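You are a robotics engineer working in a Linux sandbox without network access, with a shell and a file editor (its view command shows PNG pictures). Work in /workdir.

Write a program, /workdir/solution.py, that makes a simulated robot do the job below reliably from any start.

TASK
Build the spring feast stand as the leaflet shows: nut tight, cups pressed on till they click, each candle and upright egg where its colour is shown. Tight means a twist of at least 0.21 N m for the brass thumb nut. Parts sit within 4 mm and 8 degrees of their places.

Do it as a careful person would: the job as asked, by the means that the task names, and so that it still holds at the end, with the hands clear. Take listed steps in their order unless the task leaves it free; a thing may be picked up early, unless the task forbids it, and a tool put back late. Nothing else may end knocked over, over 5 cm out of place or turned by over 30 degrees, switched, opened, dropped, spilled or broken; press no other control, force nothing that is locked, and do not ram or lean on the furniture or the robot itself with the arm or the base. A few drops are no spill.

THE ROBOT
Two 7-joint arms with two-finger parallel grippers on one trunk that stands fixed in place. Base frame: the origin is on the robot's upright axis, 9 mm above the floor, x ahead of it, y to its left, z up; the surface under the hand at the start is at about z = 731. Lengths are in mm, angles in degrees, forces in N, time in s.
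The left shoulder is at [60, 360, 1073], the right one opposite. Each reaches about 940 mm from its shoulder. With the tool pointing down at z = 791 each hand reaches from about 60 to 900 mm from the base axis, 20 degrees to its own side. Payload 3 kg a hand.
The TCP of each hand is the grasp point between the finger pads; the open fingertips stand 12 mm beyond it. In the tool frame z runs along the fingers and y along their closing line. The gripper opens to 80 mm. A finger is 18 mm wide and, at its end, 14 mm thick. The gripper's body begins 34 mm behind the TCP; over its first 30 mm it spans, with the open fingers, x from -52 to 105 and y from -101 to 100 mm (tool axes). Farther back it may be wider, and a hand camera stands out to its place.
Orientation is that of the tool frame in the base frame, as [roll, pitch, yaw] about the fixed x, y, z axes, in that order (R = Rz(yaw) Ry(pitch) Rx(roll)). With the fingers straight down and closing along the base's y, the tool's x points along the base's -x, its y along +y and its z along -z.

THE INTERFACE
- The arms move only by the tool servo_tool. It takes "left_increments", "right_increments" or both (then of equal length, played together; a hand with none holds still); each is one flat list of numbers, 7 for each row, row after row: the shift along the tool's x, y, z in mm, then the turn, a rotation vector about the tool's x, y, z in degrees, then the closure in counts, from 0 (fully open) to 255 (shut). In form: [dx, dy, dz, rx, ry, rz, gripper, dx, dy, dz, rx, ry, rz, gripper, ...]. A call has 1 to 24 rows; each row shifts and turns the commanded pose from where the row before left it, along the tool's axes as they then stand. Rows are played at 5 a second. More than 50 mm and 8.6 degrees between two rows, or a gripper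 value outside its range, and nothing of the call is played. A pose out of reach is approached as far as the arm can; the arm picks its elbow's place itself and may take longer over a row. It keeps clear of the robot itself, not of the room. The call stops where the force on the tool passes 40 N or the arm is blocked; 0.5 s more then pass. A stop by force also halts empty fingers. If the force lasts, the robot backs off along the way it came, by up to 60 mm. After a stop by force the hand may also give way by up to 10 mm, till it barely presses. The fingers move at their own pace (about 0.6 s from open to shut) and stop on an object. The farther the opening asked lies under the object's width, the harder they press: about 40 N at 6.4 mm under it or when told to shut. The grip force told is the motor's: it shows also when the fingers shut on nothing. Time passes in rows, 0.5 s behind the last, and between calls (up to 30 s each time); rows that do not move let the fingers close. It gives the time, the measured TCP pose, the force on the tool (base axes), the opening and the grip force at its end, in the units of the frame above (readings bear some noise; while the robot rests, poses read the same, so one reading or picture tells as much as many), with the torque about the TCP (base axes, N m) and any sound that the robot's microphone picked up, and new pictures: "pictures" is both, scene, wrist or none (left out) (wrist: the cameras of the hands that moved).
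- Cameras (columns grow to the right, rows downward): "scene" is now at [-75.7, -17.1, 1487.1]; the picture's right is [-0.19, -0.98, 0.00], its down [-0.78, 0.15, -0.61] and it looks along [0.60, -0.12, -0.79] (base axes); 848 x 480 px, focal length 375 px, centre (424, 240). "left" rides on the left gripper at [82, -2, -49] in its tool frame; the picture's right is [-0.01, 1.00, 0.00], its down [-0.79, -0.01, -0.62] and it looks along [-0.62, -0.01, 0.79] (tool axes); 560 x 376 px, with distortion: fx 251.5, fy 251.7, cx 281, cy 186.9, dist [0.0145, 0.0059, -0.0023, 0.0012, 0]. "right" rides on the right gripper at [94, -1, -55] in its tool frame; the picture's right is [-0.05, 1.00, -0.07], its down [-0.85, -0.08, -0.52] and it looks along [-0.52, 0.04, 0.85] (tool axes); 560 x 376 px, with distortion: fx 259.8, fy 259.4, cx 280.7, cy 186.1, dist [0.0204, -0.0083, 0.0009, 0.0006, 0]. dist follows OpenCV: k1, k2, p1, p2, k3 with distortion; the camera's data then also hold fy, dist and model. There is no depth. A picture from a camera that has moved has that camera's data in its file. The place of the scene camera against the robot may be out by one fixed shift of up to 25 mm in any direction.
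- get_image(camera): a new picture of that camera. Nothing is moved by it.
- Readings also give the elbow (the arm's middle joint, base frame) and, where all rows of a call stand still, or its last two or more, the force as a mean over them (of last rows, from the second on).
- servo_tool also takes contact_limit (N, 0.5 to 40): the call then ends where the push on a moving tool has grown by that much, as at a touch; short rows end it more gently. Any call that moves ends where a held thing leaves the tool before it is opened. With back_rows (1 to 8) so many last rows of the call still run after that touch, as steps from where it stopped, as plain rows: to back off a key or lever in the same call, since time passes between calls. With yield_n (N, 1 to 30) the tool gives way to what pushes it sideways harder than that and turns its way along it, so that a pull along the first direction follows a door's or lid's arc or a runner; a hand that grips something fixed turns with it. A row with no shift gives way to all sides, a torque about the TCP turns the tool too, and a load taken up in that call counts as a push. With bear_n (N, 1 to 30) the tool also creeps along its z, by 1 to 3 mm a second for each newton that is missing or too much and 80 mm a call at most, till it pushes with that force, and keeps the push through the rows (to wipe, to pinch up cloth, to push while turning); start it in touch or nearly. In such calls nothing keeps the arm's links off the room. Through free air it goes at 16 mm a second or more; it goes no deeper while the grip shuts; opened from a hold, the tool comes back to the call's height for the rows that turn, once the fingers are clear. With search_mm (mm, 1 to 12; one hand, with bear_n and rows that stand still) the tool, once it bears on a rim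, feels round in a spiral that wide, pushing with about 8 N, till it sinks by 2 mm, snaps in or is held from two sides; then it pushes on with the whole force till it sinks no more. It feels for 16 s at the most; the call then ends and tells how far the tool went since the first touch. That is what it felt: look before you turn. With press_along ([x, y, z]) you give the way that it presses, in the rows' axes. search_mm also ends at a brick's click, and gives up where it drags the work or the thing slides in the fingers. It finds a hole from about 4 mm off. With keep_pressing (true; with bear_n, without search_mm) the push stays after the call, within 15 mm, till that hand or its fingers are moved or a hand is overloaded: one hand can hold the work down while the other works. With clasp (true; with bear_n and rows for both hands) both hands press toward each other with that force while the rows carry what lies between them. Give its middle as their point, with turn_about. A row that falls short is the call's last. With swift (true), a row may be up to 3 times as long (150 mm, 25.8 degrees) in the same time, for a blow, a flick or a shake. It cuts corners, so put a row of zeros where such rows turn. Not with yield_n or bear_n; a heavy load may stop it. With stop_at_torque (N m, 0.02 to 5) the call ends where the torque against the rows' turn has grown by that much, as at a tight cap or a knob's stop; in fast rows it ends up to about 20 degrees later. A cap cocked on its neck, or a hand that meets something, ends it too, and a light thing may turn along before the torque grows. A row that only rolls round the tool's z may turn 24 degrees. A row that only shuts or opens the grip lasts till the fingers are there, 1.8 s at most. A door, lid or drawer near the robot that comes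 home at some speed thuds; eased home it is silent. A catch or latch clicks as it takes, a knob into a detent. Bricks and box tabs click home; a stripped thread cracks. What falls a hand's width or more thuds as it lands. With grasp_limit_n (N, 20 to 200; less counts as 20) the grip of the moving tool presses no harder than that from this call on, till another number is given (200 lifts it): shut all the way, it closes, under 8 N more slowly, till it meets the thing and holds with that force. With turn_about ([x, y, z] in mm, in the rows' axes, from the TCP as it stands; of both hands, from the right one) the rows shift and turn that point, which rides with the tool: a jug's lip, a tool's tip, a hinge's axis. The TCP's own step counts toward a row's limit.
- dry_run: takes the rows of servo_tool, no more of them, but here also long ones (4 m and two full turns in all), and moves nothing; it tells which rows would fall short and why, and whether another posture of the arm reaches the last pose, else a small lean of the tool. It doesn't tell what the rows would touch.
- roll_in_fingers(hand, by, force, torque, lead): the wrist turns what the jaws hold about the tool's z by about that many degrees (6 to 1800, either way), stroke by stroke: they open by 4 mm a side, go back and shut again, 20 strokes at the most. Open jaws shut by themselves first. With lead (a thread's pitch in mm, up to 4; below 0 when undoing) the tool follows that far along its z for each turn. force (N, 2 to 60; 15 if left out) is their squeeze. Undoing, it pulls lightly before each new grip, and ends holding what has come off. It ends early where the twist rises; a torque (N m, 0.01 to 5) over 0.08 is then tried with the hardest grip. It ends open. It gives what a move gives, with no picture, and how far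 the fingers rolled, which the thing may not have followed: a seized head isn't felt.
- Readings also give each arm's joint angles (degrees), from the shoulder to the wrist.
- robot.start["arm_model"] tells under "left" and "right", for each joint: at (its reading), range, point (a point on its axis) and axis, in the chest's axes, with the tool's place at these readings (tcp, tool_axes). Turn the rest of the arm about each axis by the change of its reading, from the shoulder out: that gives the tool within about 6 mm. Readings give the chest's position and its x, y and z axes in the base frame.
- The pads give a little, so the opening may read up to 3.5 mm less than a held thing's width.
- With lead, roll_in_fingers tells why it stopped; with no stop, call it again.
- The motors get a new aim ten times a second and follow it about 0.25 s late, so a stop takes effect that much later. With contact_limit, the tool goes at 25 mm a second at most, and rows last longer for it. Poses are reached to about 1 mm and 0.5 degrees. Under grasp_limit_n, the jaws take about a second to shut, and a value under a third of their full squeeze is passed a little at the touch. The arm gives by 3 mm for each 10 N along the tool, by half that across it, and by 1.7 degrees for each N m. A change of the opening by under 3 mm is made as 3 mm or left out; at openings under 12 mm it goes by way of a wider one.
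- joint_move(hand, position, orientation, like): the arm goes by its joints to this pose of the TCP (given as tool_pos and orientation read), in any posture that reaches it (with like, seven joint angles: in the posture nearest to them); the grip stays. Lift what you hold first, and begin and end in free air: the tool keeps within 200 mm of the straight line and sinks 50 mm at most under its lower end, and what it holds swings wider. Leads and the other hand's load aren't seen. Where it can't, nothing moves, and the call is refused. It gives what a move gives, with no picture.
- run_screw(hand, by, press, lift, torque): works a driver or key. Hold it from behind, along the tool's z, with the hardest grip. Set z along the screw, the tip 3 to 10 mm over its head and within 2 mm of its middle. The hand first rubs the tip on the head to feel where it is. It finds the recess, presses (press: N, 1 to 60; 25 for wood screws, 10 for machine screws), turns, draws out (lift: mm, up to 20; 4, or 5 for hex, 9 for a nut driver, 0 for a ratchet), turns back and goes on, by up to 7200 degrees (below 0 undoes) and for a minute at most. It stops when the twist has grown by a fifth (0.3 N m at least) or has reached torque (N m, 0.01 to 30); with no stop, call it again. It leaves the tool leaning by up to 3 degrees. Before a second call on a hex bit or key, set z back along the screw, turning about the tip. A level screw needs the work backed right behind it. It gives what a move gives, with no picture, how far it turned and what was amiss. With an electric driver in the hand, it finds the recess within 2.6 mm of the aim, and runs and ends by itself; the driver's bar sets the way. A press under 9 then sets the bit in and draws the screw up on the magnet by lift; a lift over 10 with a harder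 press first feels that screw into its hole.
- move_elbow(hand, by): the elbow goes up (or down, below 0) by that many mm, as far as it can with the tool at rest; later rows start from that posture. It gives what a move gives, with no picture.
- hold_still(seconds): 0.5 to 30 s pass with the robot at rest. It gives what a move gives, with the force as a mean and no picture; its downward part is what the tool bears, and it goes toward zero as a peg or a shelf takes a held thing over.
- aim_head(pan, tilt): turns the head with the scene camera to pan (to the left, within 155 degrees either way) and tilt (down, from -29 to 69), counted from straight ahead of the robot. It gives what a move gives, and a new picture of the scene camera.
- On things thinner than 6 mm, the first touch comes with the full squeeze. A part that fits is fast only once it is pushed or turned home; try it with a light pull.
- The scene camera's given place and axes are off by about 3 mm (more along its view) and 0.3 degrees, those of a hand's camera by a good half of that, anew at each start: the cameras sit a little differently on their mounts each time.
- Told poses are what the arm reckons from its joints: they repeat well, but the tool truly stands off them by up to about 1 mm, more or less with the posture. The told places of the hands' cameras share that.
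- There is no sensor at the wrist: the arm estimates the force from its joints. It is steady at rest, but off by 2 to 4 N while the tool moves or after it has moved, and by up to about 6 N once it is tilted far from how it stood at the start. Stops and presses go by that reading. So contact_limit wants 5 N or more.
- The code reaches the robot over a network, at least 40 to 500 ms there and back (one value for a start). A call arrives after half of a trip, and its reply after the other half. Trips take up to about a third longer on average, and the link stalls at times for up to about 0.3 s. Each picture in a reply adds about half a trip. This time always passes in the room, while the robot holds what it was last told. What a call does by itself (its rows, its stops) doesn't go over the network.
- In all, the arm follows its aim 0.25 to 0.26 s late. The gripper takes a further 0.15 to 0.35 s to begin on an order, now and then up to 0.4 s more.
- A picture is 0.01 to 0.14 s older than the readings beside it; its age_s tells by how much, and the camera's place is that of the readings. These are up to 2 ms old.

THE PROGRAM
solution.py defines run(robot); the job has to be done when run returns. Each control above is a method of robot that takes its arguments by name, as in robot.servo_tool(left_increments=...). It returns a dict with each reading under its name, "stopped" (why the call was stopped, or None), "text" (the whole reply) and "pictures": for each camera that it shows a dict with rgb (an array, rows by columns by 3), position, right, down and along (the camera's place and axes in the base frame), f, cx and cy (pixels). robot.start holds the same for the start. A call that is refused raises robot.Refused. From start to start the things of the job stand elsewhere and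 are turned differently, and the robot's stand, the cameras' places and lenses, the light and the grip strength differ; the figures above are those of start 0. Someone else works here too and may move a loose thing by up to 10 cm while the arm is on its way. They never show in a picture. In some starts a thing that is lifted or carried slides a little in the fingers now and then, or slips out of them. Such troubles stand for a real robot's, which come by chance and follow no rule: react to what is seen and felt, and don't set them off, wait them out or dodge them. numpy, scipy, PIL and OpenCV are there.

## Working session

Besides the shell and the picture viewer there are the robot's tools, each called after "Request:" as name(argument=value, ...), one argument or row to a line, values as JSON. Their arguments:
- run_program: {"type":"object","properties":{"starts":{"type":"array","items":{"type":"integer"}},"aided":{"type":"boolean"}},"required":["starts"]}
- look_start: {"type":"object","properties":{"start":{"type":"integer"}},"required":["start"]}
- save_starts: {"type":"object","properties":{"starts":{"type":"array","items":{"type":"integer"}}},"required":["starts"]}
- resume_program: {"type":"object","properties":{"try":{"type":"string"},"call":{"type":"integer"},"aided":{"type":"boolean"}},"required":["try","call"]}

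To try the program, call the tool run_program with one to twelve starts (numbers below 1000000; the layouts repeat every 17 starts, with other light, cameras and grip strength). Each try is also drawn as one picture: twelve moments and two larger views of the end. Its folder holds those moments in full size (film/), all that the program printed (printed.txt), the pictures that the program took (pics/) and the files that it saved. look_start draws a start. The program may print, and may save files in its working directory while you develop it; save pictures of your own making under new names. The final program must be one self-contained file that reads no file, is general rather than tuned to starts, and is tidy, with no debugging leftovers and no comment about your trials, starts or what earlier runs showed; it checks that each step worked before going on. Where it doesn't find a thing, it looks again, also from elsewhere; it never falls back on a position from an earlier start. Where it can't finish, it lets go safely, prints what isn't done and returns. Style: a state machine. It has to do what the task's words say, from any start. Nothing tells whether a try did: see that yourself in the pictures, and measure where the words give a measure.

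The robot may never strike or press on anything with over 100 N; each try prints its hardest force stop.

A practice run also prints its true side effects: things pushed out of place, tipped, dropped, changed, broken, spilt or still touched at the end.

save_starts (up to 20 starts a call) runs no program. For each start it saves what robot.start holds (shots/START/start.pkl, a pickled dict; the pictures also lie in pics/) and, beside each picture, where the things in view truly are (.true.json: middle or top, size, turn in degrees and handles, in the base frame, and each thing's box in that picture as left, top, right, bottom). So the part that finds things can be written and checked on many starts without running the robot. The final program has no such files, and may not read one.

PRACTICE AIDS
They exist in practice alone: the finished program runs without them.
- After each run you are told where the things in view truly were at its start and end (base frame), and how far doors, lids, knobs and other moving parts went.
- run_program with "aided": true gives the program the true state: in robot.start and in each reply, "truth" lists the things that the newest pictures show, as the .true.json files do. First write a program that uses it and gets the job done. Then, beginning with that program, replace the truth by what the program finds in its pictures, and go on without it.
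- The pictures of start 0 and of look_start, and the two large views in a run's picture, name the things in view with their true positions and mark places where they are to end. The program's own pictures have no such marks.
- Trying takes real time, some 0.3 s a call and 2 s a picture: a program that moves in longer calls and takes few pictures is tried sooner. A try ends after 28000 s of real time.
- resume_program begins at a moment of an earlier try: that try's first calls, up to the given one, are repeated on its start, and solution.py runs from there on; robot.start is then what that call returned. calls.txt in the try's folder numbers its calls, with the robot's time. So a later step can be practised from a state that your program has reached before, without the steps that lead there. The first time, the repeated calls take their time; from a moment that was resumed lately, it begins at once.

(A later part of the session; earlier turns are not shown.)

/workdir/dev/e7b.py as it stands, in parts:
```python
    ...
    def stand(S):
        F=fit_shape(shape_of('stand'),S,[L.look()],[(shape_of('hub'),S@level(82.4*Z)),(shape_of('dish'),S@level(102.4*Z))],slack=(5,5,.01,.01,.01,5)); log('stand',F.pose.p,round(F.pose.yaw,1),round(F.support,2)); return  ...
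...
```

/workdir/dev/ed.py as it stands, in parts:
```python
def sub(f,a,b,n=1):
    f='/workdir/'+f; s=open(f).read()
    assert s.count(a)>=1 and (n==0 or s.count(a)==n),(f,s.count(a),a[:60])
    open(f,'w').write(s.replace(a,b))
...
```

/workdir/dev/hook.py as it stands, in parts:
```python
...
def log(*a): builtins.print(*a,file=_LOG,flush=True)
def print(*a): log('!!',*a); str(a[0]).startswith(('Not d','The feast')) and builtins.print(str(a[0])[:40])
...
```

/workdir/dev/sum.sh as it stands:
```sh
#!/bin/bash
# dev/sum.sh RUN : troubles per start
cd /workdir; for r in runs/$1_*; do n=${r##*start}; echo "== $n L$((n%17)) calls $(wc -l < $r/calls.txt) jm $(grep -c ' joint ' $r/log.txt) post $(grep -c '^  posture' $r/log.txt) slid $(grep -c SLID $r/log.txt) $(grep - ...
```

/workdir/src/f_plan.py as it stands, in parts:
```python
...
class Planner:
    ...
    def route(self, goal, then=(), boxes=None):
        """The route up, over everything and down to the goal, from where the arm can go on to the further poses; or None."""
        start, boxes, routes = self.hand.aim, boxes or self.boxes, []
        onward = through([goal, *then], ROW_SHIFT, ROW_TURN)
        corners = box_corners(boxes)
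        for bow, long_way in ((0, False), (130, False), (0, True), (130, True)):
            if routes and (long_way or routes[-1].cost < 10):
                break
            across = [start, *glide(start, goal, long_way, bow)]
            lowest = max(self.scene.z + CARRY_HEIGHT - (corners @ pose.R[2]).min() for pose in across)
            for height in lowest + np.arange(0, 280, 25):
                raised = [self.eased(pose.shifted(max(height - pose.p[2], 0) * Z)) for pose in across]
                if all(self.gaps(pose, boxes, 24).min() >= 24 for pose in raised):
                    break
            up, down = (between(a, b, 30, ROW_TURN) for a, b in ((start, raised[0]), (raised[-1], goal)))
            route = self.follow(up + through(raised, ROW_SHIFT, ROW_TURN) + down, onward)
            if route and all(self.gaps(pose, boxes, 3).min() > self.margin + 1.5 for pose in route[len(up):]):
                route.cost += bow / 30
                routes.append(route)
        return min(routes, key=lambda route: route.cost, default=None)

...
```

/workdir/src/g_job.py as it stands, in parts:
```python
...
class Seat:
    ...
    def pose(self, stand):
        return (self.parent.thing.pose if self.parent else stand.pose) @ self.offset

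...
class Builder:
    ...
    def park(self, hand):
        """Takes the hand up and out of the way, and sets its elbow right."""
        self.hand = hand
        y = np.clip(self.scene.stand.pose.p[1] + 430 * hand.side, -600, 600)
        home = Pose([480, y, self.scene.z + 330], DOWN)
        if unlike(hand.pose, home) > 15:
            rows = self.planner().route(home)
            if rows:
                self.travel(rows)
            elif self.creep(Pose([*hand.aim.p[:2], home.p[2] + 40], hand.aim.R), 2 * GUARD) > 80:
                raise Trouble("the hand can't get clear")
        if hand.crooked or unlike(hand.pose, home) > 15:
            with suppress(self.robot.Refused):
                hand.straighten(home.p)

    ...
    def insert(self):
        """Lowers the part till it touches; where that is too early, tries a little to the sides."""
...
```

```bash
cd /workdir && python3 - <<'E'
import sys; sys.path.insert(0,'dev')
from ed import *
sub('src/g_job.py','''self.scene.stand.pose.p[1] + 430 * hand.side, -600, 600)''','''self.scene.stand.pose.p[1] + (530 if self.troubles else 430) * hand.side, -600, 600)''')
sub('src/f_plan.py','''route.cost += bow / 30
''','''route.cost += bow / 30 + max(height - lowest - 150, 0) / 5
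''')
E
for r in 69 70 55 90 57; do echo $r; grep ' roll_\|^  twist' runs/035_start$r/log.txt | tail -7 | sed 's/force=30 torque=0.23 lead=1.25//' | cut -c1-220; done; grep -h ' roll_' runs/033_*/log.txt runs/029_*/log.txt | cut -c1-250 | head -20
```

```text
69
  twist top 860.70 over seat -0.00 
  twist top 860.30 over seat -0.40 
   #467 l roll_ 0 by=6  (474.5 18.8 862.3) F(-1 1 2) M 0.0 w 39.8 j3 23 j7 13 {'fingers rolled': '6.0', 'strokes': '2'}
   #468 l roll_ 0 by=6  (474.5 18.8 862.4) F(-1 2 0) M -0.02 w 40.6 j3 24 j7 8 {'fingers rolled': '6.0', 'strokes': '1'}
  twist top 860.10 over seat -0.60 
   #502 l roll_ 0 by=6  (474.7 18.7 862.6) F(1 2 2) M 0.14 w 39.4 j3 14 j7 71 {'fingers rolled': '6.0', 'strokes': '2'}
   #503 l roll_ 0 by=6  (474.7 18.6 862.6) F(1 1 2) M 0.03 w 40.2 j3 15 j7 66 {'fingers rolled': '6.0', 'strokes': '1'}
70
  twist top 862.30 over seat 0.74 
  twist top 861.90 over seat 0.34 
   #432 l roll_ 0 by=6  (520.2 -11.1 863.6) F(-0 0 1) M 0.12 w 41.5 j3 10 j7 51 {'fingers rolled': '6.0', 'strokes': '1'}
   #433 l roll_ 0 by=6  (520.2 -11.1 863.7) F(-0 1 1) M 0.05 w 41.1 j3 11 j7 46 {'fingers rolled': '6.0', 'strokes': '1'}
  twist top 861.90 over seat 0.34 
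   #466 l roll_ 0 by=6  (520.3 -11.8 864.0) F(0 -0 0) M 0.02 w 41.7 j3 7 j7 71 {'fingers rolled': '6.0', 'strokes': '1'}
   #467 l roll_ 0 by=6  (520.1 -11.8 864.0) F(-0 0 1) M -0.06 w 41.1 j3 8 j7 66 {'fingers rolled': '6.0', 'strokes': '1'}
55
  twist top 863.90 over seat -0.35 
  twist top 864.00 over seat -0.25 
   #424 l roll_ 0 by=6  (578.5 -88.4 866.2) F(-0 -1 -1) M -0.07 w 41.1 j3 10 j7 15 {'fingers rolled': '6.0', 'strokes': '1'}
   #425 l roll_ 0 by=6  (578.6 -88.3 866.1) F(-1 -1 -1) M -0.09 w 40.8 j3 11 j7 11 {'fingers rolled': '6.0', 'strokes': '1'}
  twist top 864.00 over seat -0.25 
   #459 l roll_ 0 by=6  (578.5 -88.5 865.7) F(0 -1 -1) M -0.01 w 41.6 j3 0 j7 72 {'fingers rolled': '6.0', 'strokes': '1'}
   #460 l roll_ 0 by=6  (578.4 -88.5 865.6) F(-0 -0 -1) M -0.12 w 41.1 j3 2 j7 66 {'fingers rolled': '6.0', 'strokes': '1'}
90
  twist top 874.80 over seat -0.48 
  twist top 874.70 over seat -0.58 
   #413 l roll_ 0 by=6  (535.8 106.2 876.6) F(1 1 -1) M 0.13 w 42.1 j3 20 j7 15 {'fingers rolled': '6.0', 'strokes': '1'}
   #414 l roll_ 0 by=6  (535.9 106.3 876.7) F(-0 0 -0) M 0.11 w 42.8 j3 21 j7 9 {'fingers rolled': '6.0', 'strokes': '1'}
  twist top 874.60 over seat -0.68 
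   #447 l roll_ 0 by=6  (535.9 106.3 876.2) F(0 0 -0) M -0.01 w 42.1 j3 11 j7 75 {'fingers rolled': '6.0', 'strokes': '1'}
   #448 l roll_ 0 by=6  (535.2 105.8 876.2) F(-1 1 -1) M 0.18 w 42.1 j3 11 j7 69 {'fingers rolled': '6.0', 'strokes': '1'}
57
  twist top 872.60 over seat 1.56 
  twist top 870.80 over seat -0.24 
  twist top 869.90 over seat -1.14 
   #387 l roll_ 0 by=6  (490.7 -94.8 872.5) F(0 -1 0) M 0.09 w 39.0 j3 18 j7 11 {'fingers rolled': '6.0', 'strokes': '2'}
   #388 l roll_ 0 by=6  (490.6 -94.9 872.6) F(0 -2 2) M 0.07 w 39.0 j3 19 j7 6 {'fingers rolled': '6.0', 'strokes': '1'}
  twist top 869.70 over seat -1.34 
   #421 l roll_ 0 by=6  (490.7 -94.3 871.7) F(1 -0 -1) M 0.02 w 38.7 j3 6 j7 76 {'stopped': 'the twist at the wrist rose to the torque asked fo', 'fingers rolled': '0.0', 'strokes': '2'}
   #417 l roll_ 0 by=20 force=30 torque=0.22 lead=1.25 (520.0 -9.7 863.8) F(1 -1 1) M 0.11 w 41.2 j3 14 j7 30 {'stopped': 'the twist at the wrist rose to the torque asked fo', 'fingers rolled': '2.0', 'strokes': '2'}
   #423 l roll_ 0 by=20 force=30 torque=0.26 lead=1.25 (519.7 -10.3 863.8) F(-1 -0 0) M 0.17 w 41.2 j3 3 j7 85 {'stopped': 'the twist at the wrist rose to the torque asked fo', 'fingers rolled': '2.0', 'strokes': '2'}
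   #429 l roll_ 0 by=20 force=30 torque=0.32 lead=1.25 (519.1 -10.7 864.0) F(0 -0 -0) M -0.01 w 41.2 j3 3 j7 82 {'stopped': 'the twist at the wrist rose to the torque asked fo', 'fingers rolled': '1.0', 'strokes': '2'}grep: runs/033_*/log.txt: No such file or directory
```

```bash
cd /workdir && ./mk "" && rm -rf /tmp/src_ctx9 && cp -r src /tmp/src_ctx9 && df -h /workdir | tail -1 && du -sh runs
```

```text
/dev/vda        252G  7.4G   74G  10% /
5.8G	runs
```

Request:
run_program(
  starts=[85,86,87,88,89,93,96,98,99,100],
  aided=true,
)

```text
start 85: the program ran to its end; ended at 1642 s after 798 calls; force stops 0; side effects: none; picture: runs/038_start85/film.png
truly, at the start (base frame, mm): copper feast stand middle [446.0, -135.0, 795.0], turned -78.0 degrees; walnut hub block middle [372.0, 144.0, 749.0], turned -91.0 degrees; copper top dish middle [398.0, 239.0, 753.0], turned -64.0 degrees; ribboned wheat pot middle [400.0, 58.0, 783.0], turned -112.0 degrees; brass candle arm middle [719.0, 219.0, 744.0], turned 77.0 degrees; red feast candle middle [502.0, -433.0, 781.0], turned -96.0 degrees; red wooden egg middle [232.0, -415.0, 756.0], turned 89.0 degrees; brass candle arm middle [592.0, 84.0, 752.0], turned -151.0 degrees; blue feast candle middle [521.0, -397.0, 781.0], turned -153.0 degrees; blue wooden egg middle [416.0, -495.0, 767.0], turned 162.0 degrees; brass candle arm middle [595.0, 203.0, 756.0], turned 83.0 degrees; green feast candle middle [497.0, -524.0, 781.0], turned 23.0 degrees; green wooden egg middle [426.0, -429.0, 767.0], turned 81.0 degrees; brass candle arm middle [597.0, 2.0, 749.0], turned -13.0 degrees; yellow feast candle middle [516.0, -558.0, 781.0], turned 126.0 degrees; yellow wooden egg middle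 [506.0, -341.0, 765.0], turned -114.0 degrees
truly, at the end (base frame, mm): copper feast stand middle [447.0, -134.0, 795.0], turned -80.0 degrees; walnut hub block middle [447.0, -134.0, 824.0], turned 10.0 degrees; copper top dish middle [447.0, -134.0, 848.0], turned -46.0 degrees; ribboned wheat pot middle [448.0, -135.0, 891.0], turned -123.0 degrees; brass candle arm middle [505.0, -124.0, 832.0], turned 10.0 degrees; red wooden egg middle [495.0, -64.0, 763.0], turned 112.0 degrees; brass candle arm middle [437.0, -77.0, 832.0], turned 100.0 degrees; blue feast candle middle [543.0, -117.0, 896.0], turned -174.0 degrees; blue wooden egg middle [377.0, -86.0, 763.0], turned 137.0 degrees; brass candle arm middle [390.0, -145.0, 832.0], turned -170.0 degrees; green wooden egg middle [399.0, -204.0, 763.0], turned 125.0 degrees; brass candle arm middle [458.0, -191.0, 832.0], turned -80.0 degrees; yellow feast candle middle [353.0, -151.0, 896.0], turned 166.0 degrees; yellow wooden egg middle [517.0, -182.0, 763.0], turned -64.0 degrees; brass candle cup middle [464.0, -228.0, 858.0], turned 65.0 degrees; brass candle cup middle [354.0, -151.0, 858.0], turned -144.0 degrees
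The feast stand is built.

start 86: the program ran to its end; ended at 2323 s after 923 calls; force stops 0; side effects: none; picture: runs/038_start86/film.png
truly, at the start (base frame, mm): copper feast stand middle [475.0, 21.0, 796.0], turned -100.0 degrees; walnut hub block middle [396.0, 315.0, 752.0], turned 70.0 degrees; copper top dish middle [381.0, 419.0, 756.0], turned -121.0 degrees; ribboned wheat pot middle [632.0, 126.0, 761.0], turned -176.0 degrees; brass candle arm middle [718.0, 237.0, 748.0], turned 172.0 degrees; red feast candle middle [545.0, -380.0, 783.0], turned 81.0 degrees; red wooden egg middle [490.0, -485.0, 759.0], turned 120.0 degrees; brass candle arm middle [798.0, 311.0, 748.0], turned 160.0 degrees; blue feast candle middle [538.0, -241.0, 783.0], turned -26.0 degrees; blue wooden egg middle [466.0, -283.0, 769.0], turned -35.0 degrees; brass candle arm middle [498.0, 504.0, 749.0], turned 93.0 degrees; green feast candle middle [541.0, -280.0, 783.0], turned 118.0 degrees; green wooden egg middle [504.0, -190.0, 767.0], turned -53.0 degrees; brass candle arm middle [315.0, 349.0, 748.0], turned 99.0 degrees; yellow feast candle middle [536.0, -441.0, 783.0], turned 33.0 degrees; yellow wooden egg middle [459.0, -346.0, 769.0], turned 87.0 degrees
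truly, at the end (base frame, mm): copper feast stand middle [476.0, 19.0, 796.0], turned -104.0 degrees; walnut hub block middle [476.0, 20.0, 824.0], turned 76.0 degrees; copper top dish middle [476.0, 19.0, 846.0], turned 95.0 degrees; ribboned wheat pot middle [476.0, 20.0, 888.0], turned 152.0 degrees; red wooden egg middle [546.0, 61.0, 766.0], turned -152.0 degrees; brass candle arm middle [490.0, 74.0, 831.0], turned 76.0 degrees; blue wooden egg middle [435.0, 89.0, 766.0], turned -85.0 degrees; brass candle arm middle [422.0, 33.0, 832.0], turned 166.0 degrees; green wooden egg middle [406.0, -22.0, 766.0], turned 161.0 degrees; brass candle arm middle [530.0, 6.0, 831.0], turned -14.0 degrees; yellow feast candle middle [388.0, 41.0, 893.0], turned 73.0 degrees; yellow wooden egg middle [517.0, -50.0, 765.0], turned -26.0 degrees; brass candle cup middle [498.0, 108.0, 856.0], turned -64.0 degrees; brass candle cup middle [389.0, 41.0, 857.0], turned 149.0 degrees; brass parts board middle [464.0, 359.0, 748.0], turned -86.0 degrees; candle board middle [449.0, -313.0, 748.0], turned -97.0 degrees
The feast stand is built.

start 87: the program ran to its end; ended at 1545 s after 722 calls; force stops 0; side effects: none; picture: runs/038_start87/film.png
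truly, at the start (base frame, mm): copper feast stand middle [519.0, -10.0, 795.0], turned -90.0 degrees; walnut hub block middle [417.0, 282.0, 749.0], turned -161.0 degrees; copper top dish middle [446.0, 374.0, 753.0], turned 61.0 degrees; ribboned wheat pot middle [799.0, 404.0, 758.0], turned -86.0 degrees; brass candle arm middle [644.0, 215.0, 753.0], turned 22.0 degrees; red feast candle middle [568.0, -370.0, 781.0], turned -32.0 degrees; red wooden egg middle [637.0, -487.0, 756.0], turned -126.0 degrees; brass candle arm middle [488.0, 222.0, 753.0], turned -39.0 degrees; blue feast candle middle [581.0, -300.0, 781.0], turned -168.0 degrees; blue wooden egg middle [510.0, -277.0, 767.0], turned 132.0 degrees; brass candle arm middle [614.0, 477.0, 744.0], turned 1.0 degrees; green feast candle middle [600.0, -415.0, 781.0], turned 44.0 degrees; green wooden egg middle [497.0, -342.0, 767.0], turned 172.0 degrees; brass candle arm middle [531.0, 185.0, 753.0], turned 171.0 degrees; yellow feast candle middle [615.0, -230.0, 781.0], turned -90.0 degrees; yellow wooden egg middle [472.0, -219.0, 765.0], turned -143.0 degrees
truly, at the end (base frame, mm): copper feast stand middle [520.0, -8.0, 795.0], turned -91.0 degrees; walnut hub block middle [519.0, -8.0, 824.0], turned -91.0 degrees; copper top dish middle [520.0, -7.0, 847.0], turned 1.0 degrees; ribboned wheat pot middle [519.0, -9.0, 891.0], turned 56.0 degrees; brass candle arm middle [577.0, -9.0, 832.0], turned -1.0 degrees; red feast candle middle [518.0, -105.0, 895.0], turned -20.0 degrees; red wooden egg middle [580.0, 51.0, 763.0], turned -111.0 degrees; brass candle arm middle [519.0, -66.0, 832.0], turned -91.0 degrees; blue feast candle middle [615.0, -10.0, 895.0], turned -154.0 degrees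; blue wooden egg middle [460.0, 52.0, 763.0], turned 168.0 degrees; brass candle arm middle [461.0, -8.0, 832.0], turned 179.0 degrees; green feast candle middle [520.0, 88.0, 895.0], turned 68.0 degrees; green wooden egg middle [459.0, -67.0, 763.0], turned 149.0 degrees; brass candle arm middle [520.0, 50.0, 832.0], turned 89.0 degrees; yellow feast candle middle [423.0, -7.0, 895.0], turned -69.0 degrees; yellow wooden egg middle [579.0, -68.0, 763.0], turned -160.0 degrees
The feast stand is built.

start 88: the program ran to its end; ended at 1459 s after 710 calls; force stops 0; side effects: none; picture: runs/038_start88/film.png
truly, at the start (base frame, mm): copper feast stand middle [470.0, -133.0, 798.0], turned -107.0 degrees; walnut hub block middle [429.0, 153.0, 753.0], turned -158.0 degrees; copper top dish middle [471.0, 271.0, 757.0], turned 96.0 degrees; ribboned wheat pot middle [427.0, 55.0, 786.0], turned 79.0 degrees; brass candle arm middle [733.0, 247.0, 748.0], turned 35.0 degrees; red feast candle middle [575.0, -409.0, 785.0], turned -95.0 degrees; red wooden egg middle [305.0, -443.0, 760.0], turned -35.0 degrees; brass candle arm middle [491.0, 129.0, 757.0], turned -68.0 degrees; blue feast candle middle [594.0, -369.0, 785.0], turned 149.0 degrees; blue wooden egg middle [304.0, -234.0, 760.0], turned 156.0 degrees; brass candle arm middle [610.0, 279.0, 757.0], turned -122.0 degrees; green feast candle middle [563.0, -564.0, 785.0], turned 108.0 degrees; green wooden egg middle [493.0, -419.0, 771.0], turned 71.0 degrees; brass candle arm middle [543.0, 27.0, 748.0], turned 15.0 degrees; yellow feast candle middle [562.0, -480.0, 785.0], turned 129.0 degrees; yellow wooden egg middle [482.0, -484.0, 771.0], turned 55.0 degrees
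truly, at the end (base frame, mm): copper feast stand middle [471.0, -132.0, 798.0], turned -107.0 degrees; walnut hub block middle [471.0, -131.0, 827.0], turned 163.0 degrees; copper top dish middle [471.0, -131.0, 850.0], turned 72.0 degrees; ribboned wheat pot middle [427.0, 55.0, 786.0], turned 79.0 degrees; brass candle arm middle [454.0, -186.0, 835.0], turned -107.0 degrees; red feast candle middle [574.0, -408.0, 785.0], turned -95.0 degrees; red wooden egg middle [545.0, -93.0, 767.0], turned -42.0 degrees; brass candle arm middle [525.0, -149.0, 835.0], turned -17.0 degrees; blue feast candle middle [594.0, -369.0, 785.0], turned 149.0 degrees; blue wooden egg middle [432.0, -58.0, 767.0], turned -122.0 degrees; brass candle arm middle [487.0, -77.0, 835.0], turned 73.0 degrees; green feast candle middle [563.0, -564.0, 785.0], turned 108.0 degrees; green wooden egg middle [397.0, -170.0, 767.0], turned 110.0 degrees; brass candle arm middle [416.0, -115.0, 835.0], turned 163.0 degrees; yellow feast candle middle [562.0, -480.0, 785.0], turned 129.0 degrees; yellow wooden egg middle [509.0, -205.0, 767.0], turned 138.0 degrees
Not done: cup, pot, blue candle, green c

start 89: the program ran to its end; ended at 1491 s after 775 calls; force stops 0; side effects: none; picture: runs/038_start89/film.png
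truly, at the start (base frame, mm): copper feast stand middle [577.0, -88.0, 799.0], turned -82.0 degrees; walnut hub block middle [476.0, 154.0, 753.0], turned -157.0 degrees; copper top dish middle [462.0, 257.0, 757.0], turned 126.0 degrees; ribboned wheat pot middle [443.0, 383.0, 777.0], turned 20.0 degrees; brass candle arm middle [567.0, 275.0, 757.0], turned 46.0 degrees; red feast candle middle [627.0, -389.0, 785.0], turned -14.0 degrees; red wooden egg middle [575.0, -562.0, 760.0], turned -104.0 degrees; brass candle arm middle [540.0, 97.0, 756.0], turned 84.0 degrees; blue feast candle middle [625.0, -512.0, 785.0], turned 159.0 degrees; blue wooden egg middle [476.0, -609.0, 760.0], turned 67.0 degrees; brass candle arm middle [607.0, 408.0, 748.0], turned 50.0 degrees; green feast candle middle [647.0, -305.0, 785.0], turned 141.0 degrees; green wooden egg middle [557.0, -438.0, 771.0], turned -112.0 degrees; brass candle arm middle [605.0, 228.0, 757.0], turned -15.0 degrees; yellow feast candle middle [653.0, -456.0, 785.0], turned 2.0 degrees; yellow wooden egg middle [556.0, -372.0, 770.0], turned -29.0 degrees
truly, at the end (base frame, mm): copper feast stand middle [576.0, -86.0, 799.0], turned -82.0 degrees; walnut hub block middle [576.0, -86.0, 827.0], turned -82.0 degrees; copper top dish middle [576.0, -85.0, 850.0], turned 102.0 degrees; ribboned wheat pot middle [575.0, -85.0, 893.0], turned -6.0 degrees; brass candle arm middle [569.0, -29.0, 835.0], turned 98.0 degrees; red feast candle middle [589.0, -180.0, 898.0], turned 1.0 degrees; red wooden egg middle [626.0, -19.0, 767.0], turned -174.0 degrees; brass candle arm middle [519.0, -93.0, 835.0], turned -172.0 degrees; blue feast candle middle [671.0, -72.0, 898.0], turned -179.0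 degrees; blue wooden egg middle [509.0, -35.0, 767.0], turned 93.0 degrees; brass candle arm middle [633.0, -78.0, 835.0], turned 8.0 degrees; green feast candle middle [563.0, 9.0, 898.0], turned 155.0 degrees; green wooden egg middle [525.0, -152.0, 767.0], turned -71.0 degrees; brass candle arm middle [583.0, -143.0, 835.0], turned -82.0 degrees; yellow feast candle middle [482.0, -98.0, 898.0], turned 20.0 degrees; yellow wooden egg middle [642.0, -136.0, 767.0], turned -39.0 degrees
The feast stand is built.

start 93: the program ran to its end; ended at 1425 s after 725 calls; force stops 0; side effects: none; picture: runs/038_start93/film.png
truly, at the start (base frame, mm): copper feast stand middle [447.0, -52.0, 808.0], turned -82.0 degrees; walnut hub block middle [341.0, 252.0, 762.0], turned -99.0 degrees; copper top dish middle [381.0, 345.0, 766.0], turned 97.0 degrees; ribboned wheat pot middle [389.0, 172.0, 796.0], turned 34.0 degrees; brass candle arm middle [621.0, 271.0, 757.0], turned -109.0 degrees; red feast candle middle [515.0, -477.0, 794.0], turned -67.0 degrees; red wooden egg middle [436.0, -325.0, 780.0], turned 98.0 degrees; brass candle arm middle [511.0, 152.0, 766.0], turned -166.0 degrees; yellow feast candle middle [549.0, -380.0, 794.0], turned -159.0 degrees; yellow wooden egg middle [435.0, -392.0, 780.0], turned -32.0 degrees; brass candle arm middle [425.0, 461.0, 757.0], turned -142.0 degrees; green feast candle middle [530.0, -327.0, 794.0], turned -164.0 degrees; green wooden egg middle [368.0, -453.0, 778.0], turned -157.0 degrees; brass candle arm middle [531.0, 393.0, 764.0], turned -95.0 degrees; blue feast candle middle [516.0, -246.0, 794.0], turned 2.0 degrees; blue wooden egg middle [255.0, 20.0, 769.0], turned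 105.0 degrees
truly, at the end (base frame, mm): copper feast stand middle [447.0, -51.0, 808.0], turned -84.0 degrees; walnut hub block middle [447.0, -51.0, 837.0], turned -173.0 degrees; copper top dish middle [446.0, -51.0, 861.0], turned 110.0 degrees; red wooden egg middle [500.0, 16.0, 776.0], turned 80.0 degrees; yellow wooden egg middle [381.0, 3.0, 776.0], turned -1.0 degrees; brass candle arm middle [440.0, 7.0, 845.0], turned 97.0 degrees; green wooden egg middle [394.0, -117.0, 776.0], turned -59.0 degrees; brass candle arm middle [389.0, -58.0, 845.0], turned -173.0 degrees; blue wooden egg middle [513.0, -104.0, 776.0], turned 136.0 degrees; brass candle cup middle [435.0, 44.0, 871.0], turned 145.0 degrees; brass candle cup middle [352.0, -63.0, 871.0], turned 37.0 degrees; brass parts board middle [434.0, 260.0, 758.0], turned -93.0 degrees; candle board middle [421.0, -359.0, 758.0], turned -91.0 degrees
The feast stand is built.

start 96: the program ran to its end; ended at 1586 s after 832 calls; force stops 1, the hardest at 40 N; side effects: none; picture: runs/038_start96/film.png
truly, at the start (base frame, mm): copper feast stand middle [550.0, 81.0, 807.0], turned -96.0 degrees; walnut hub block middle [401.0, 346.0, 760.0], turned -154.0 degrees; copper top dish middle [424.0, 444.0, 764.0], turned -86.0 degrees; ribboned wheat pot middle [342.0, 172.0, 785.0], turned -89.0 degrees; brass candle arm middle [657.0, 518.0, 755.0], turned 114.0 degrees; red feast candle middle [648.0, -358.0, 793.0], turned -57.0 degrees; red wooden egg middle [749.0, -363.0, 767.0], turned -149.0 degrees; brass candle arm middle [688.0, 190.0, 755.0], turned -79.0 degrees; blue feast candle middle [628.0, -270.0, 793.0], turned 3.0 degrees; blue wooden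 egg middle [518.0, -90.0, 776.0], turned -115.0 degrees; brass candle arm middle [346.0, 564.0, 755.0], turned 32.0 degrees; green feast candle middle [656.0, -128.0, 793.0], turned 93.0 degrees; green wooden egg middle [558.0, -191.0, 779.0], turned -155.0 degrees; brass candle arm middle [411.0, 268.0, 763.0], turned 69.0 degrees; yellow feast candle middle [649.0, -225.0, 793.0], turned 49.0 degrees; yellow wooden egg middle [555.0, -259.0, 779.0], turned 158.0 degrees
truly, at the end (base frame, mm): copper feast stand middle [508.0, 133.0, 807.0], turned -99.0 degrees; walnut hub block middle [508.0, 133.0, 836.0], turned -99.0 degrees; copper top dish middle [508.0, 133.0, 860.0], turned -133.0 degrees; ribboned wheat pot middle [509.0, 133.0, 904.0], turned 23.0 degrees; brass candle arm middle [450.0, 143.0, 845.0], turned 171.0 degrees; red feast candle middle [492.0, 36.0, 909.0], turned -27.0 degrees; red wooden egg middle [578.0, 183.0, 775.0], turned 171.0 degrees; blue wooden egg middle [458.0, 203.0, 775.0], turned -156.0 degrees; brass candle arm middle [566.0, 124.0, 845.0], turned -9.0 degrees; green feast candle middle [525.0, 230.0, 909.0], turned 114.0 degrees; green wooden egg middle [438.0, 83.0, 775.0], turned -95.0 degrees; brass candle arm middle [518.0, 191.0, 845.0], turned 80.0 degrees; yellow feast candle middle [411.0, 149.0, 909.0], turned 76.0 degrees; yellow wooden egg middle [558.0, 63.0, 775.0], turned 123.0 degrees; brass candle cup middle [492.0, 38.0, 871.0], turned -44.0 degrees; brass candle cup middle [603.0, 118.0, 871.0], turned 17.0 degrees
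The feast stand is built.

start 98: the program ran to its end; ended at 1610 s after 765 calls; force stops 0; side effects: none; picture: runs/038_start98/film.png
truly, at the start (base frame, mm): copper feast stand middle [551.0, -120.0, 810.0], turned -97.0 degrees; walnut hub block middle [422.0, 200.0, 763.0], turned -163.0 degrees; copper top dish middle [475.0, 324.0, 767.0], turned 132.0 degrees; ribboned wheat pot middle [370.0, -64.0, 788.0], turned -4.0 degrees; brass candle arm middle [681.0, 213.0, 767.0], turned -105.0 degrees; red feast candle middle [616.0, -425.0, 796.0], turned 131.0 degrees; red wooden egg middle [490.0, -609.0, 770.0], turned 119.0 degrees; brass candle arm middle [626.0, 391.0, 758.0], turned 174.0 degrees; blue feast candle middle [589.0, -363.0, 796.0], turned -13.0 degrees; blue wooden egg middle [308.0, -497.0, 770.0], turned 33.0 degrees; brass candle arm middle [625.0, 252.0, 767.0], turned -148.0 degrees; green feast candle middle [578.0, -522.0, 796.0], turned 35.0 degrees; green wooden egg middle [503.0, -388.0, 781.0], turned 123.0 degrees; brass candle arm middle [547.0, 141.0, 767.0], turned 113.0 degrees; yellow feast candle middle [594.0, -314.0, 796.0], turned -29.0 degrees; yellow wooden egg middle [508.0, -456.0, 781.0], turned -45.0 degrees
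truly, at the end (base frame, mm): copper feast stand middle [549.0, -121.0, 810.0], turned -97.0 degrees; walnut hub block middle [549.0, -121.0, 839.0], turned 174.0 degrees; copper top dish middle [549.0, -121.0, 864.0], turned 91.0 degrees; ribboned wheat pot middle [548.0, -121.0, 908.0], turned 3.0 degrees; brass candle arm middle [543.0, -180.0, 848.0], turned -96.0 degrees; red feast candle middle [539.0, -218.0, 913.0], turned 149.0 degrees; red wooden egg middle [617.0, -67.0, 777.0], turned 125.0 degrees; brass candle arm middle [555.0, -62.0, 848.0], turned 84.0 degrees; blue feast candle middle [647.0, -130.0, 913.0], turned -41.0 degrees; blue wooden egg middle [495.0, -53.0, 777.0], turned -136.0 degrees; brass candle arm middle [608.0, -126.0, 848.0], turned -6.0 degrees; green feast candle middle [559.0, -23.0, 913.0], turned 70.0 degrees; green wooden egg middle [481.0, -174.0, 777.0], turned 108.0 degrees; brass candle arm middle [490.0, -115.0, 848.0], turned 174.0 degrees; yellow feast candle middle [453.0, -111.0, 914.0], turned -2.0 degrees; yellow wooden egg middle [602.0, -189.0, 777.0], turned -131.0 degrees
The feast stand is built.

start 99: the program ran to its end; ended at 1934 s after 903 calls; force stops 0; side effects: none; picture: runs/038_start99/film.png
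truly, at the start (base frame, mm): copper feast stand middle [484.0, 116.0, 805.0], turned -101.0 degrees; walnut hub block middle [332.0, 377.0, 761.0], turned -143.0 degrees; copper top dish middle [336.0, 493.0, 764.0], turned 137.0 degrees; ribboned wheat pot middle [311.0, 204.0, 784.0], turned 153.0 degrees; brass candle arm middle [639.0, 581.0, 756.0], turned -52.0 degrees; red feast candle middle [568.0, -120.0, 791.0], turned -159.0 degrees; red wooden egg middle [700.0, -263.0, 767.0], turned -56.0 degrees; brass candle arm middle [479.0, 265.0, 756.0], turned -172.0 degrees; yellow feast candle middle [611.0, -224.0, 791.0], turned -17.0 degrees; yellow wooden egg middle [525.0, -248.0, 778.0], turned -35.0 degrees; brass candle arm middle [397.0, 627.0, 756.0], turned -91.0 degrees; green feast candle middle [611.0, -273.0, 791.0], turned -154.0 degrees; green wooden egg middle [508.0, -187.0, 777.0], turned 9.0 degrees; brass candle arm middle [394.0, 338.0, 765.0], turned -2.0 degrees; blue feast candle middle [579.0, -173.0, 791.0], turned 125.0 degrees; blue wooden egg middle [725.0, -198.0, 767.0], turned 172.0 degrees
truly, at the end (base frame, mm): copper feast stand middle [501.0, 100.0, 805.0], turned -133.0 degrees; walnut hub block middle [501.0, 100.0, 832.0], turned -133.0 degrees; copper top dish middle [501.0, 100.0, 854.0], turned -20.0 degrees; ribboned wheat pot middle [501.0, 101.0, 896.0], turned 155.0 degrees; brass candle arm middle [541.0, 62.0, 840.0], turned -43.0 degrees; red feast candle middle [440.0, 32.0, 900.0], turned -148.0 degrees; red wooden egg middle [581.0, 103.0, 774.0], turned 59.0 degrees; yellow wooden egg middle [497.0, 180.0, 774.0], turned -157.0 degrees; green wooden egg middle [420.0, 97.0, 774.0], turned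 -9.0 degrees; brass candle arm middle [464.0, 59.0, 839.0], turned -133.0 degrees; blue feast candle middle [434.0, 162.0, 901.0], turned 109.0 degrees; blue wooden egg middle [504.0, 19.0, 774.0], turned 139.0 degrees; brass candle cup middle [435.0, 161.0, 865.0], turned -134.0 degrees; brass candle cup middle [440.0, 33.0, 864.0], turned -131.0 degrees; brass candle cup middle [562.0, 166.0, 865.0], turned 14.0 degrees; candle board middle [503.0, -222.0, 756.0], turned -74.0 degrees
The feast stand is built.

start 100: the program ran to its end; ended at 1968 s after 884 calls; force stops 0; side effects: none; picture: runs/038_start100/film.png
truly, at the start (base frame, mm): copper feast stand middle [485.0, 140.0, 801.0], turned -87.0 degrees; walnut hub block middle [377.0, 385.0, 757.0], turned 129.0 degrees; copper top dish middle [398.0, 481.0, 761.0], turned 30.0 degrees; ribboned wheat pot middle [282.0, 482.0, 781.0], turned -110.0 degrees; brass candle arm middle [562.0, 486.0, 761.0], turned -37.0 degrees; red feast candle middle [595.0, -148.0, 788.0], turned 88.0 degrees; red wooden egg middle [702.0, -241.0, 764.0], turned 179.0 degrees; brass candle arm middle [462.0, 630.0, 753.0], turned 134.0 degrees; blue feast candle middle [598.0, -190.0, 788.0], turned -48.0 degrees; blue wooden egg middle [305.0, 127.0, 764.0], turned -1.0 degrees; brass candle arm middle [724.0, 447.0, 753.0], turned 34.0 degrees; green feast candle middle [607.0, -317.0, 788.0], turned 114.0 degrees; green wooden egg middle [509.0, -197.0, 774.0], turned -112.0 degrees; brass candle arm middle [643.0, 220.0, 753.0], turned 87.0 degrees; yellow feast candle middle [598.0, -233.0, 788.0], turned -5.0 degrees; yellow wooden egg middle [514.0, -260.0, 774.0], turned 129.0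 degrees
truly, at the end (base frame, mm): copper feast stand middle [485.0, 141.0, 801.0], turned -88.0 degrees; walnut hub block middle [485.0, 141.0, 828.0], turned -179.0 degrees; copper top dish middle [484.0, 141.0, 851.0], turned -46.0 degrees; ribboned wheat pot middle [485.0, 141.0, 892.0], turned -140.0 degrees; brass candle arm middle [540.0, 141.0, 836.0], turned 1.0 degrees; red feast candle middle [485.0, 49.0, 897.0], turned 105.0 degrees; red wooden egg middle [540.0, 199.0, 770.0], turned 22.0 degrees; brass candle arm middle [485.0, 196.0, 836.0], turned 90.0 degrees; blue feast candle middle [577.0, 142.0, 897.0], turned -80.0 degrees; blue wooden egg middle [426.0, 196.0, 770.0], turned 9.0 degrees; brass candle arm middle [485.0, 85.0, 836.0], turned -90.0 degrees; green feast candle middle [485.0, 233.0, 897.0], turned 138.0 degrees; green wooden egg middle [429.0, 82.0, 770.0], turned -50.0 degrees; brass candle arm middle [430.0, 140.0, 836.0], turned -179.0 degrees; yellow feast candle middle [393.0, 140.0, 897.0], turned 30.0 degrees; yellow wooden egg middle [543.0, 85.0, 770.0], turned 116.0 degrees
The feast stand is built.
```

```bash
cd /workdir && cat > dev/fin.py <<'E'
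"""true end state from the last truth seen per thing"""
import sys,re,glob
for d in sorted(sum((glob.glob(f'/workdir/runs/{a}_*') for a in sys.argv[1:]),[])):
    L=open(d+'/log.txt').read(); last={}
    for m in re.finditer(r'  sight (pot|\w+ egg|\w+ candle) fit\d+ (\w+) q([\d.]+) .*? tilt ([\d.]+) ?(?:err.*tilt \d+/(\d+))?',L): last[m[1]]=m
    print(d.split('start')[1],'built' if 'is built' in L else 'FAILED','INSPECT' in L,' '.join('%s%.0f/%s'%(k.split()[-1][0],float(m[4]),m[5]) for k,m in last.items()),'minq',min([m[3] for m in last.values()] or [0]))
E
dev/sum.sh 038 8; python3 dev/fin.py 038
```

```text
== 100 L15 calls 884 jm 2 post 3 slid 0  3 HAND_OVER 3 SET_ASIDE    twist top 864.60 over seat -0.09  
1 locate (yellow egg): the part is not where it was
1 The yellow egg sits askew, and is set anew.
1 hand_over (nut): no free way for the hand
2 align (nut): there is no room to put the part down
1 locate (nut): the part can't be made out
1 locate (nut): the part is not where it was
== 85 L0 calls 798 jm 0 post 0 slid 1    twist top 862.00 over seat -1.08  
== 86 L1 calls 923 jm 5 post 1 slid 1  1 HAND_OVER 1 PUSH 2 SET_ASIDE    twist top 859.90 over seat -0.54  
1 locate (yellow egg): the part is not where it was
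3 locate (cup): the part can't be made out
1 locate (cup): the part is not where it was
2 locate (cup): the part can't be made out
1 locate (cup): the part is not where it was
1 locate (cup): the part can't be made out
== 87 L2 calls 722 jm 3 post 0 slid 0  1 HAND_OVER 2 SET_ASIDE    twist top 862.10 over seat 0.06  
== 88 L3 calls 709 jm 0 post 42 slid 1    twist top 864.10 over seat -0.40  
1 pick (cup): the hand fell short of its goal
1 pick (cup): the part is not where it was
1 locate (cup): the part is not where it was
13 pick (cup): the hand fell short of its goal
1 Not done: cup, pot, blue candle, green candle, yellow candle, red candle
== 89 L4 calls 774 jm 2 post 1 slid 0  1 SET_ASIDE    twist top 864.40 over seat -0.93  
1 pick (cup): the part is not where it was
1 locate (cup): the part is not where it was
== 93 L8 calls 725 jm 1 post 0 slid 0  1 SET_ASIDE    twist top 874.70 over seat -1.71  
== 96 L11 calls 832 jm 1 post 1 slid 1  1 SET_ASIDE    twist top 874.80 over seat -0.94  
1 read_leaflet (start): the stand is not where it was
4 pick (nut): the hand met something on its way to the part
1 tighten (nut): the nut has left the fingers
== 98 L13 calls 764 jm 1 post 0 slid 2    twist top 878.00 over seat -0.89   1 'heard': 'thud' 
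1 pick (arm): the arm slipped out of the fingers
1 align (dish): the dish slipped out of the fingers
1 pick (cup): the part is not where it was
1 locate (cup): the part is not where it was
== 99 L14 calls 903 jm 6 post 1 slid 0    twist top 867.80 over seat -0.40  
1 locate (nut): the part is not where it was
1 pick (nut): the hand met something on its way to the part
1 tighten (nut): the nut has left the fingers
2 locate (nut): the part is not where it was
100 built True e2/0 e1/0 e3/0 e3/0 p1/0 c2/2 c2/2 c2/2 c2/2 minq 0.63
85 built True e1/0 e6/3 e1/0 e5/0 p0/0 c2/2 c3/2 c2/2 c3/2 minq 0.68
86 built True e2/1 e3/2 e2/1 e3/0 p0/0 c2/2 c2/2 c1/1 c2/2 minq 0.78
87 built True e2/1 e1/0 e1/0 e2/0 p0/0 c2/2 c2/2 c2/2 c2/2 minq 0.67
88 FAILED False e1/1 e2/1 e1/1 e4/1 minq 0.74
89 built True e1/0 e2/1 e1/0 e2/0 p1/0 c2/2 c3/2 c2/2 c3/2 minq 0.74
93 built True e3/0 e4/0 e2/1 e2/1 p0/0 c3/2 c2/2 c2/2 c2/2 minq 0.70
96 built True e2/1 e1/0 e2/1 e3/0 p0/0 c2/2 c3/2 c2/2 c2/2 minq 0.72
98 built True e3/1 e3/3 e2/0 e3/0 p1/0 c2/2 c2/2 c1/1 c3/2 minq 0.72
99 built True e2/0 e2/0 e2/0 e1/0 p0/0 c1/1 c2/1 c2/1 c2/2 minq 0.70
```

```bash
cd /workdir && ls && wc -l src/*.py
```

```text
__pycache__
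dev
mk
pics
runs
shots
solution.py
src
start0
v
   109 src/a_geometry.py
   244 src/b_shapes.py
   301 src/c_vision.py
   196 src/d_robot.py
   385 src/e_scene.py
   449 src/f_plan.py
   736 src/g_job.py
  2420 total
```

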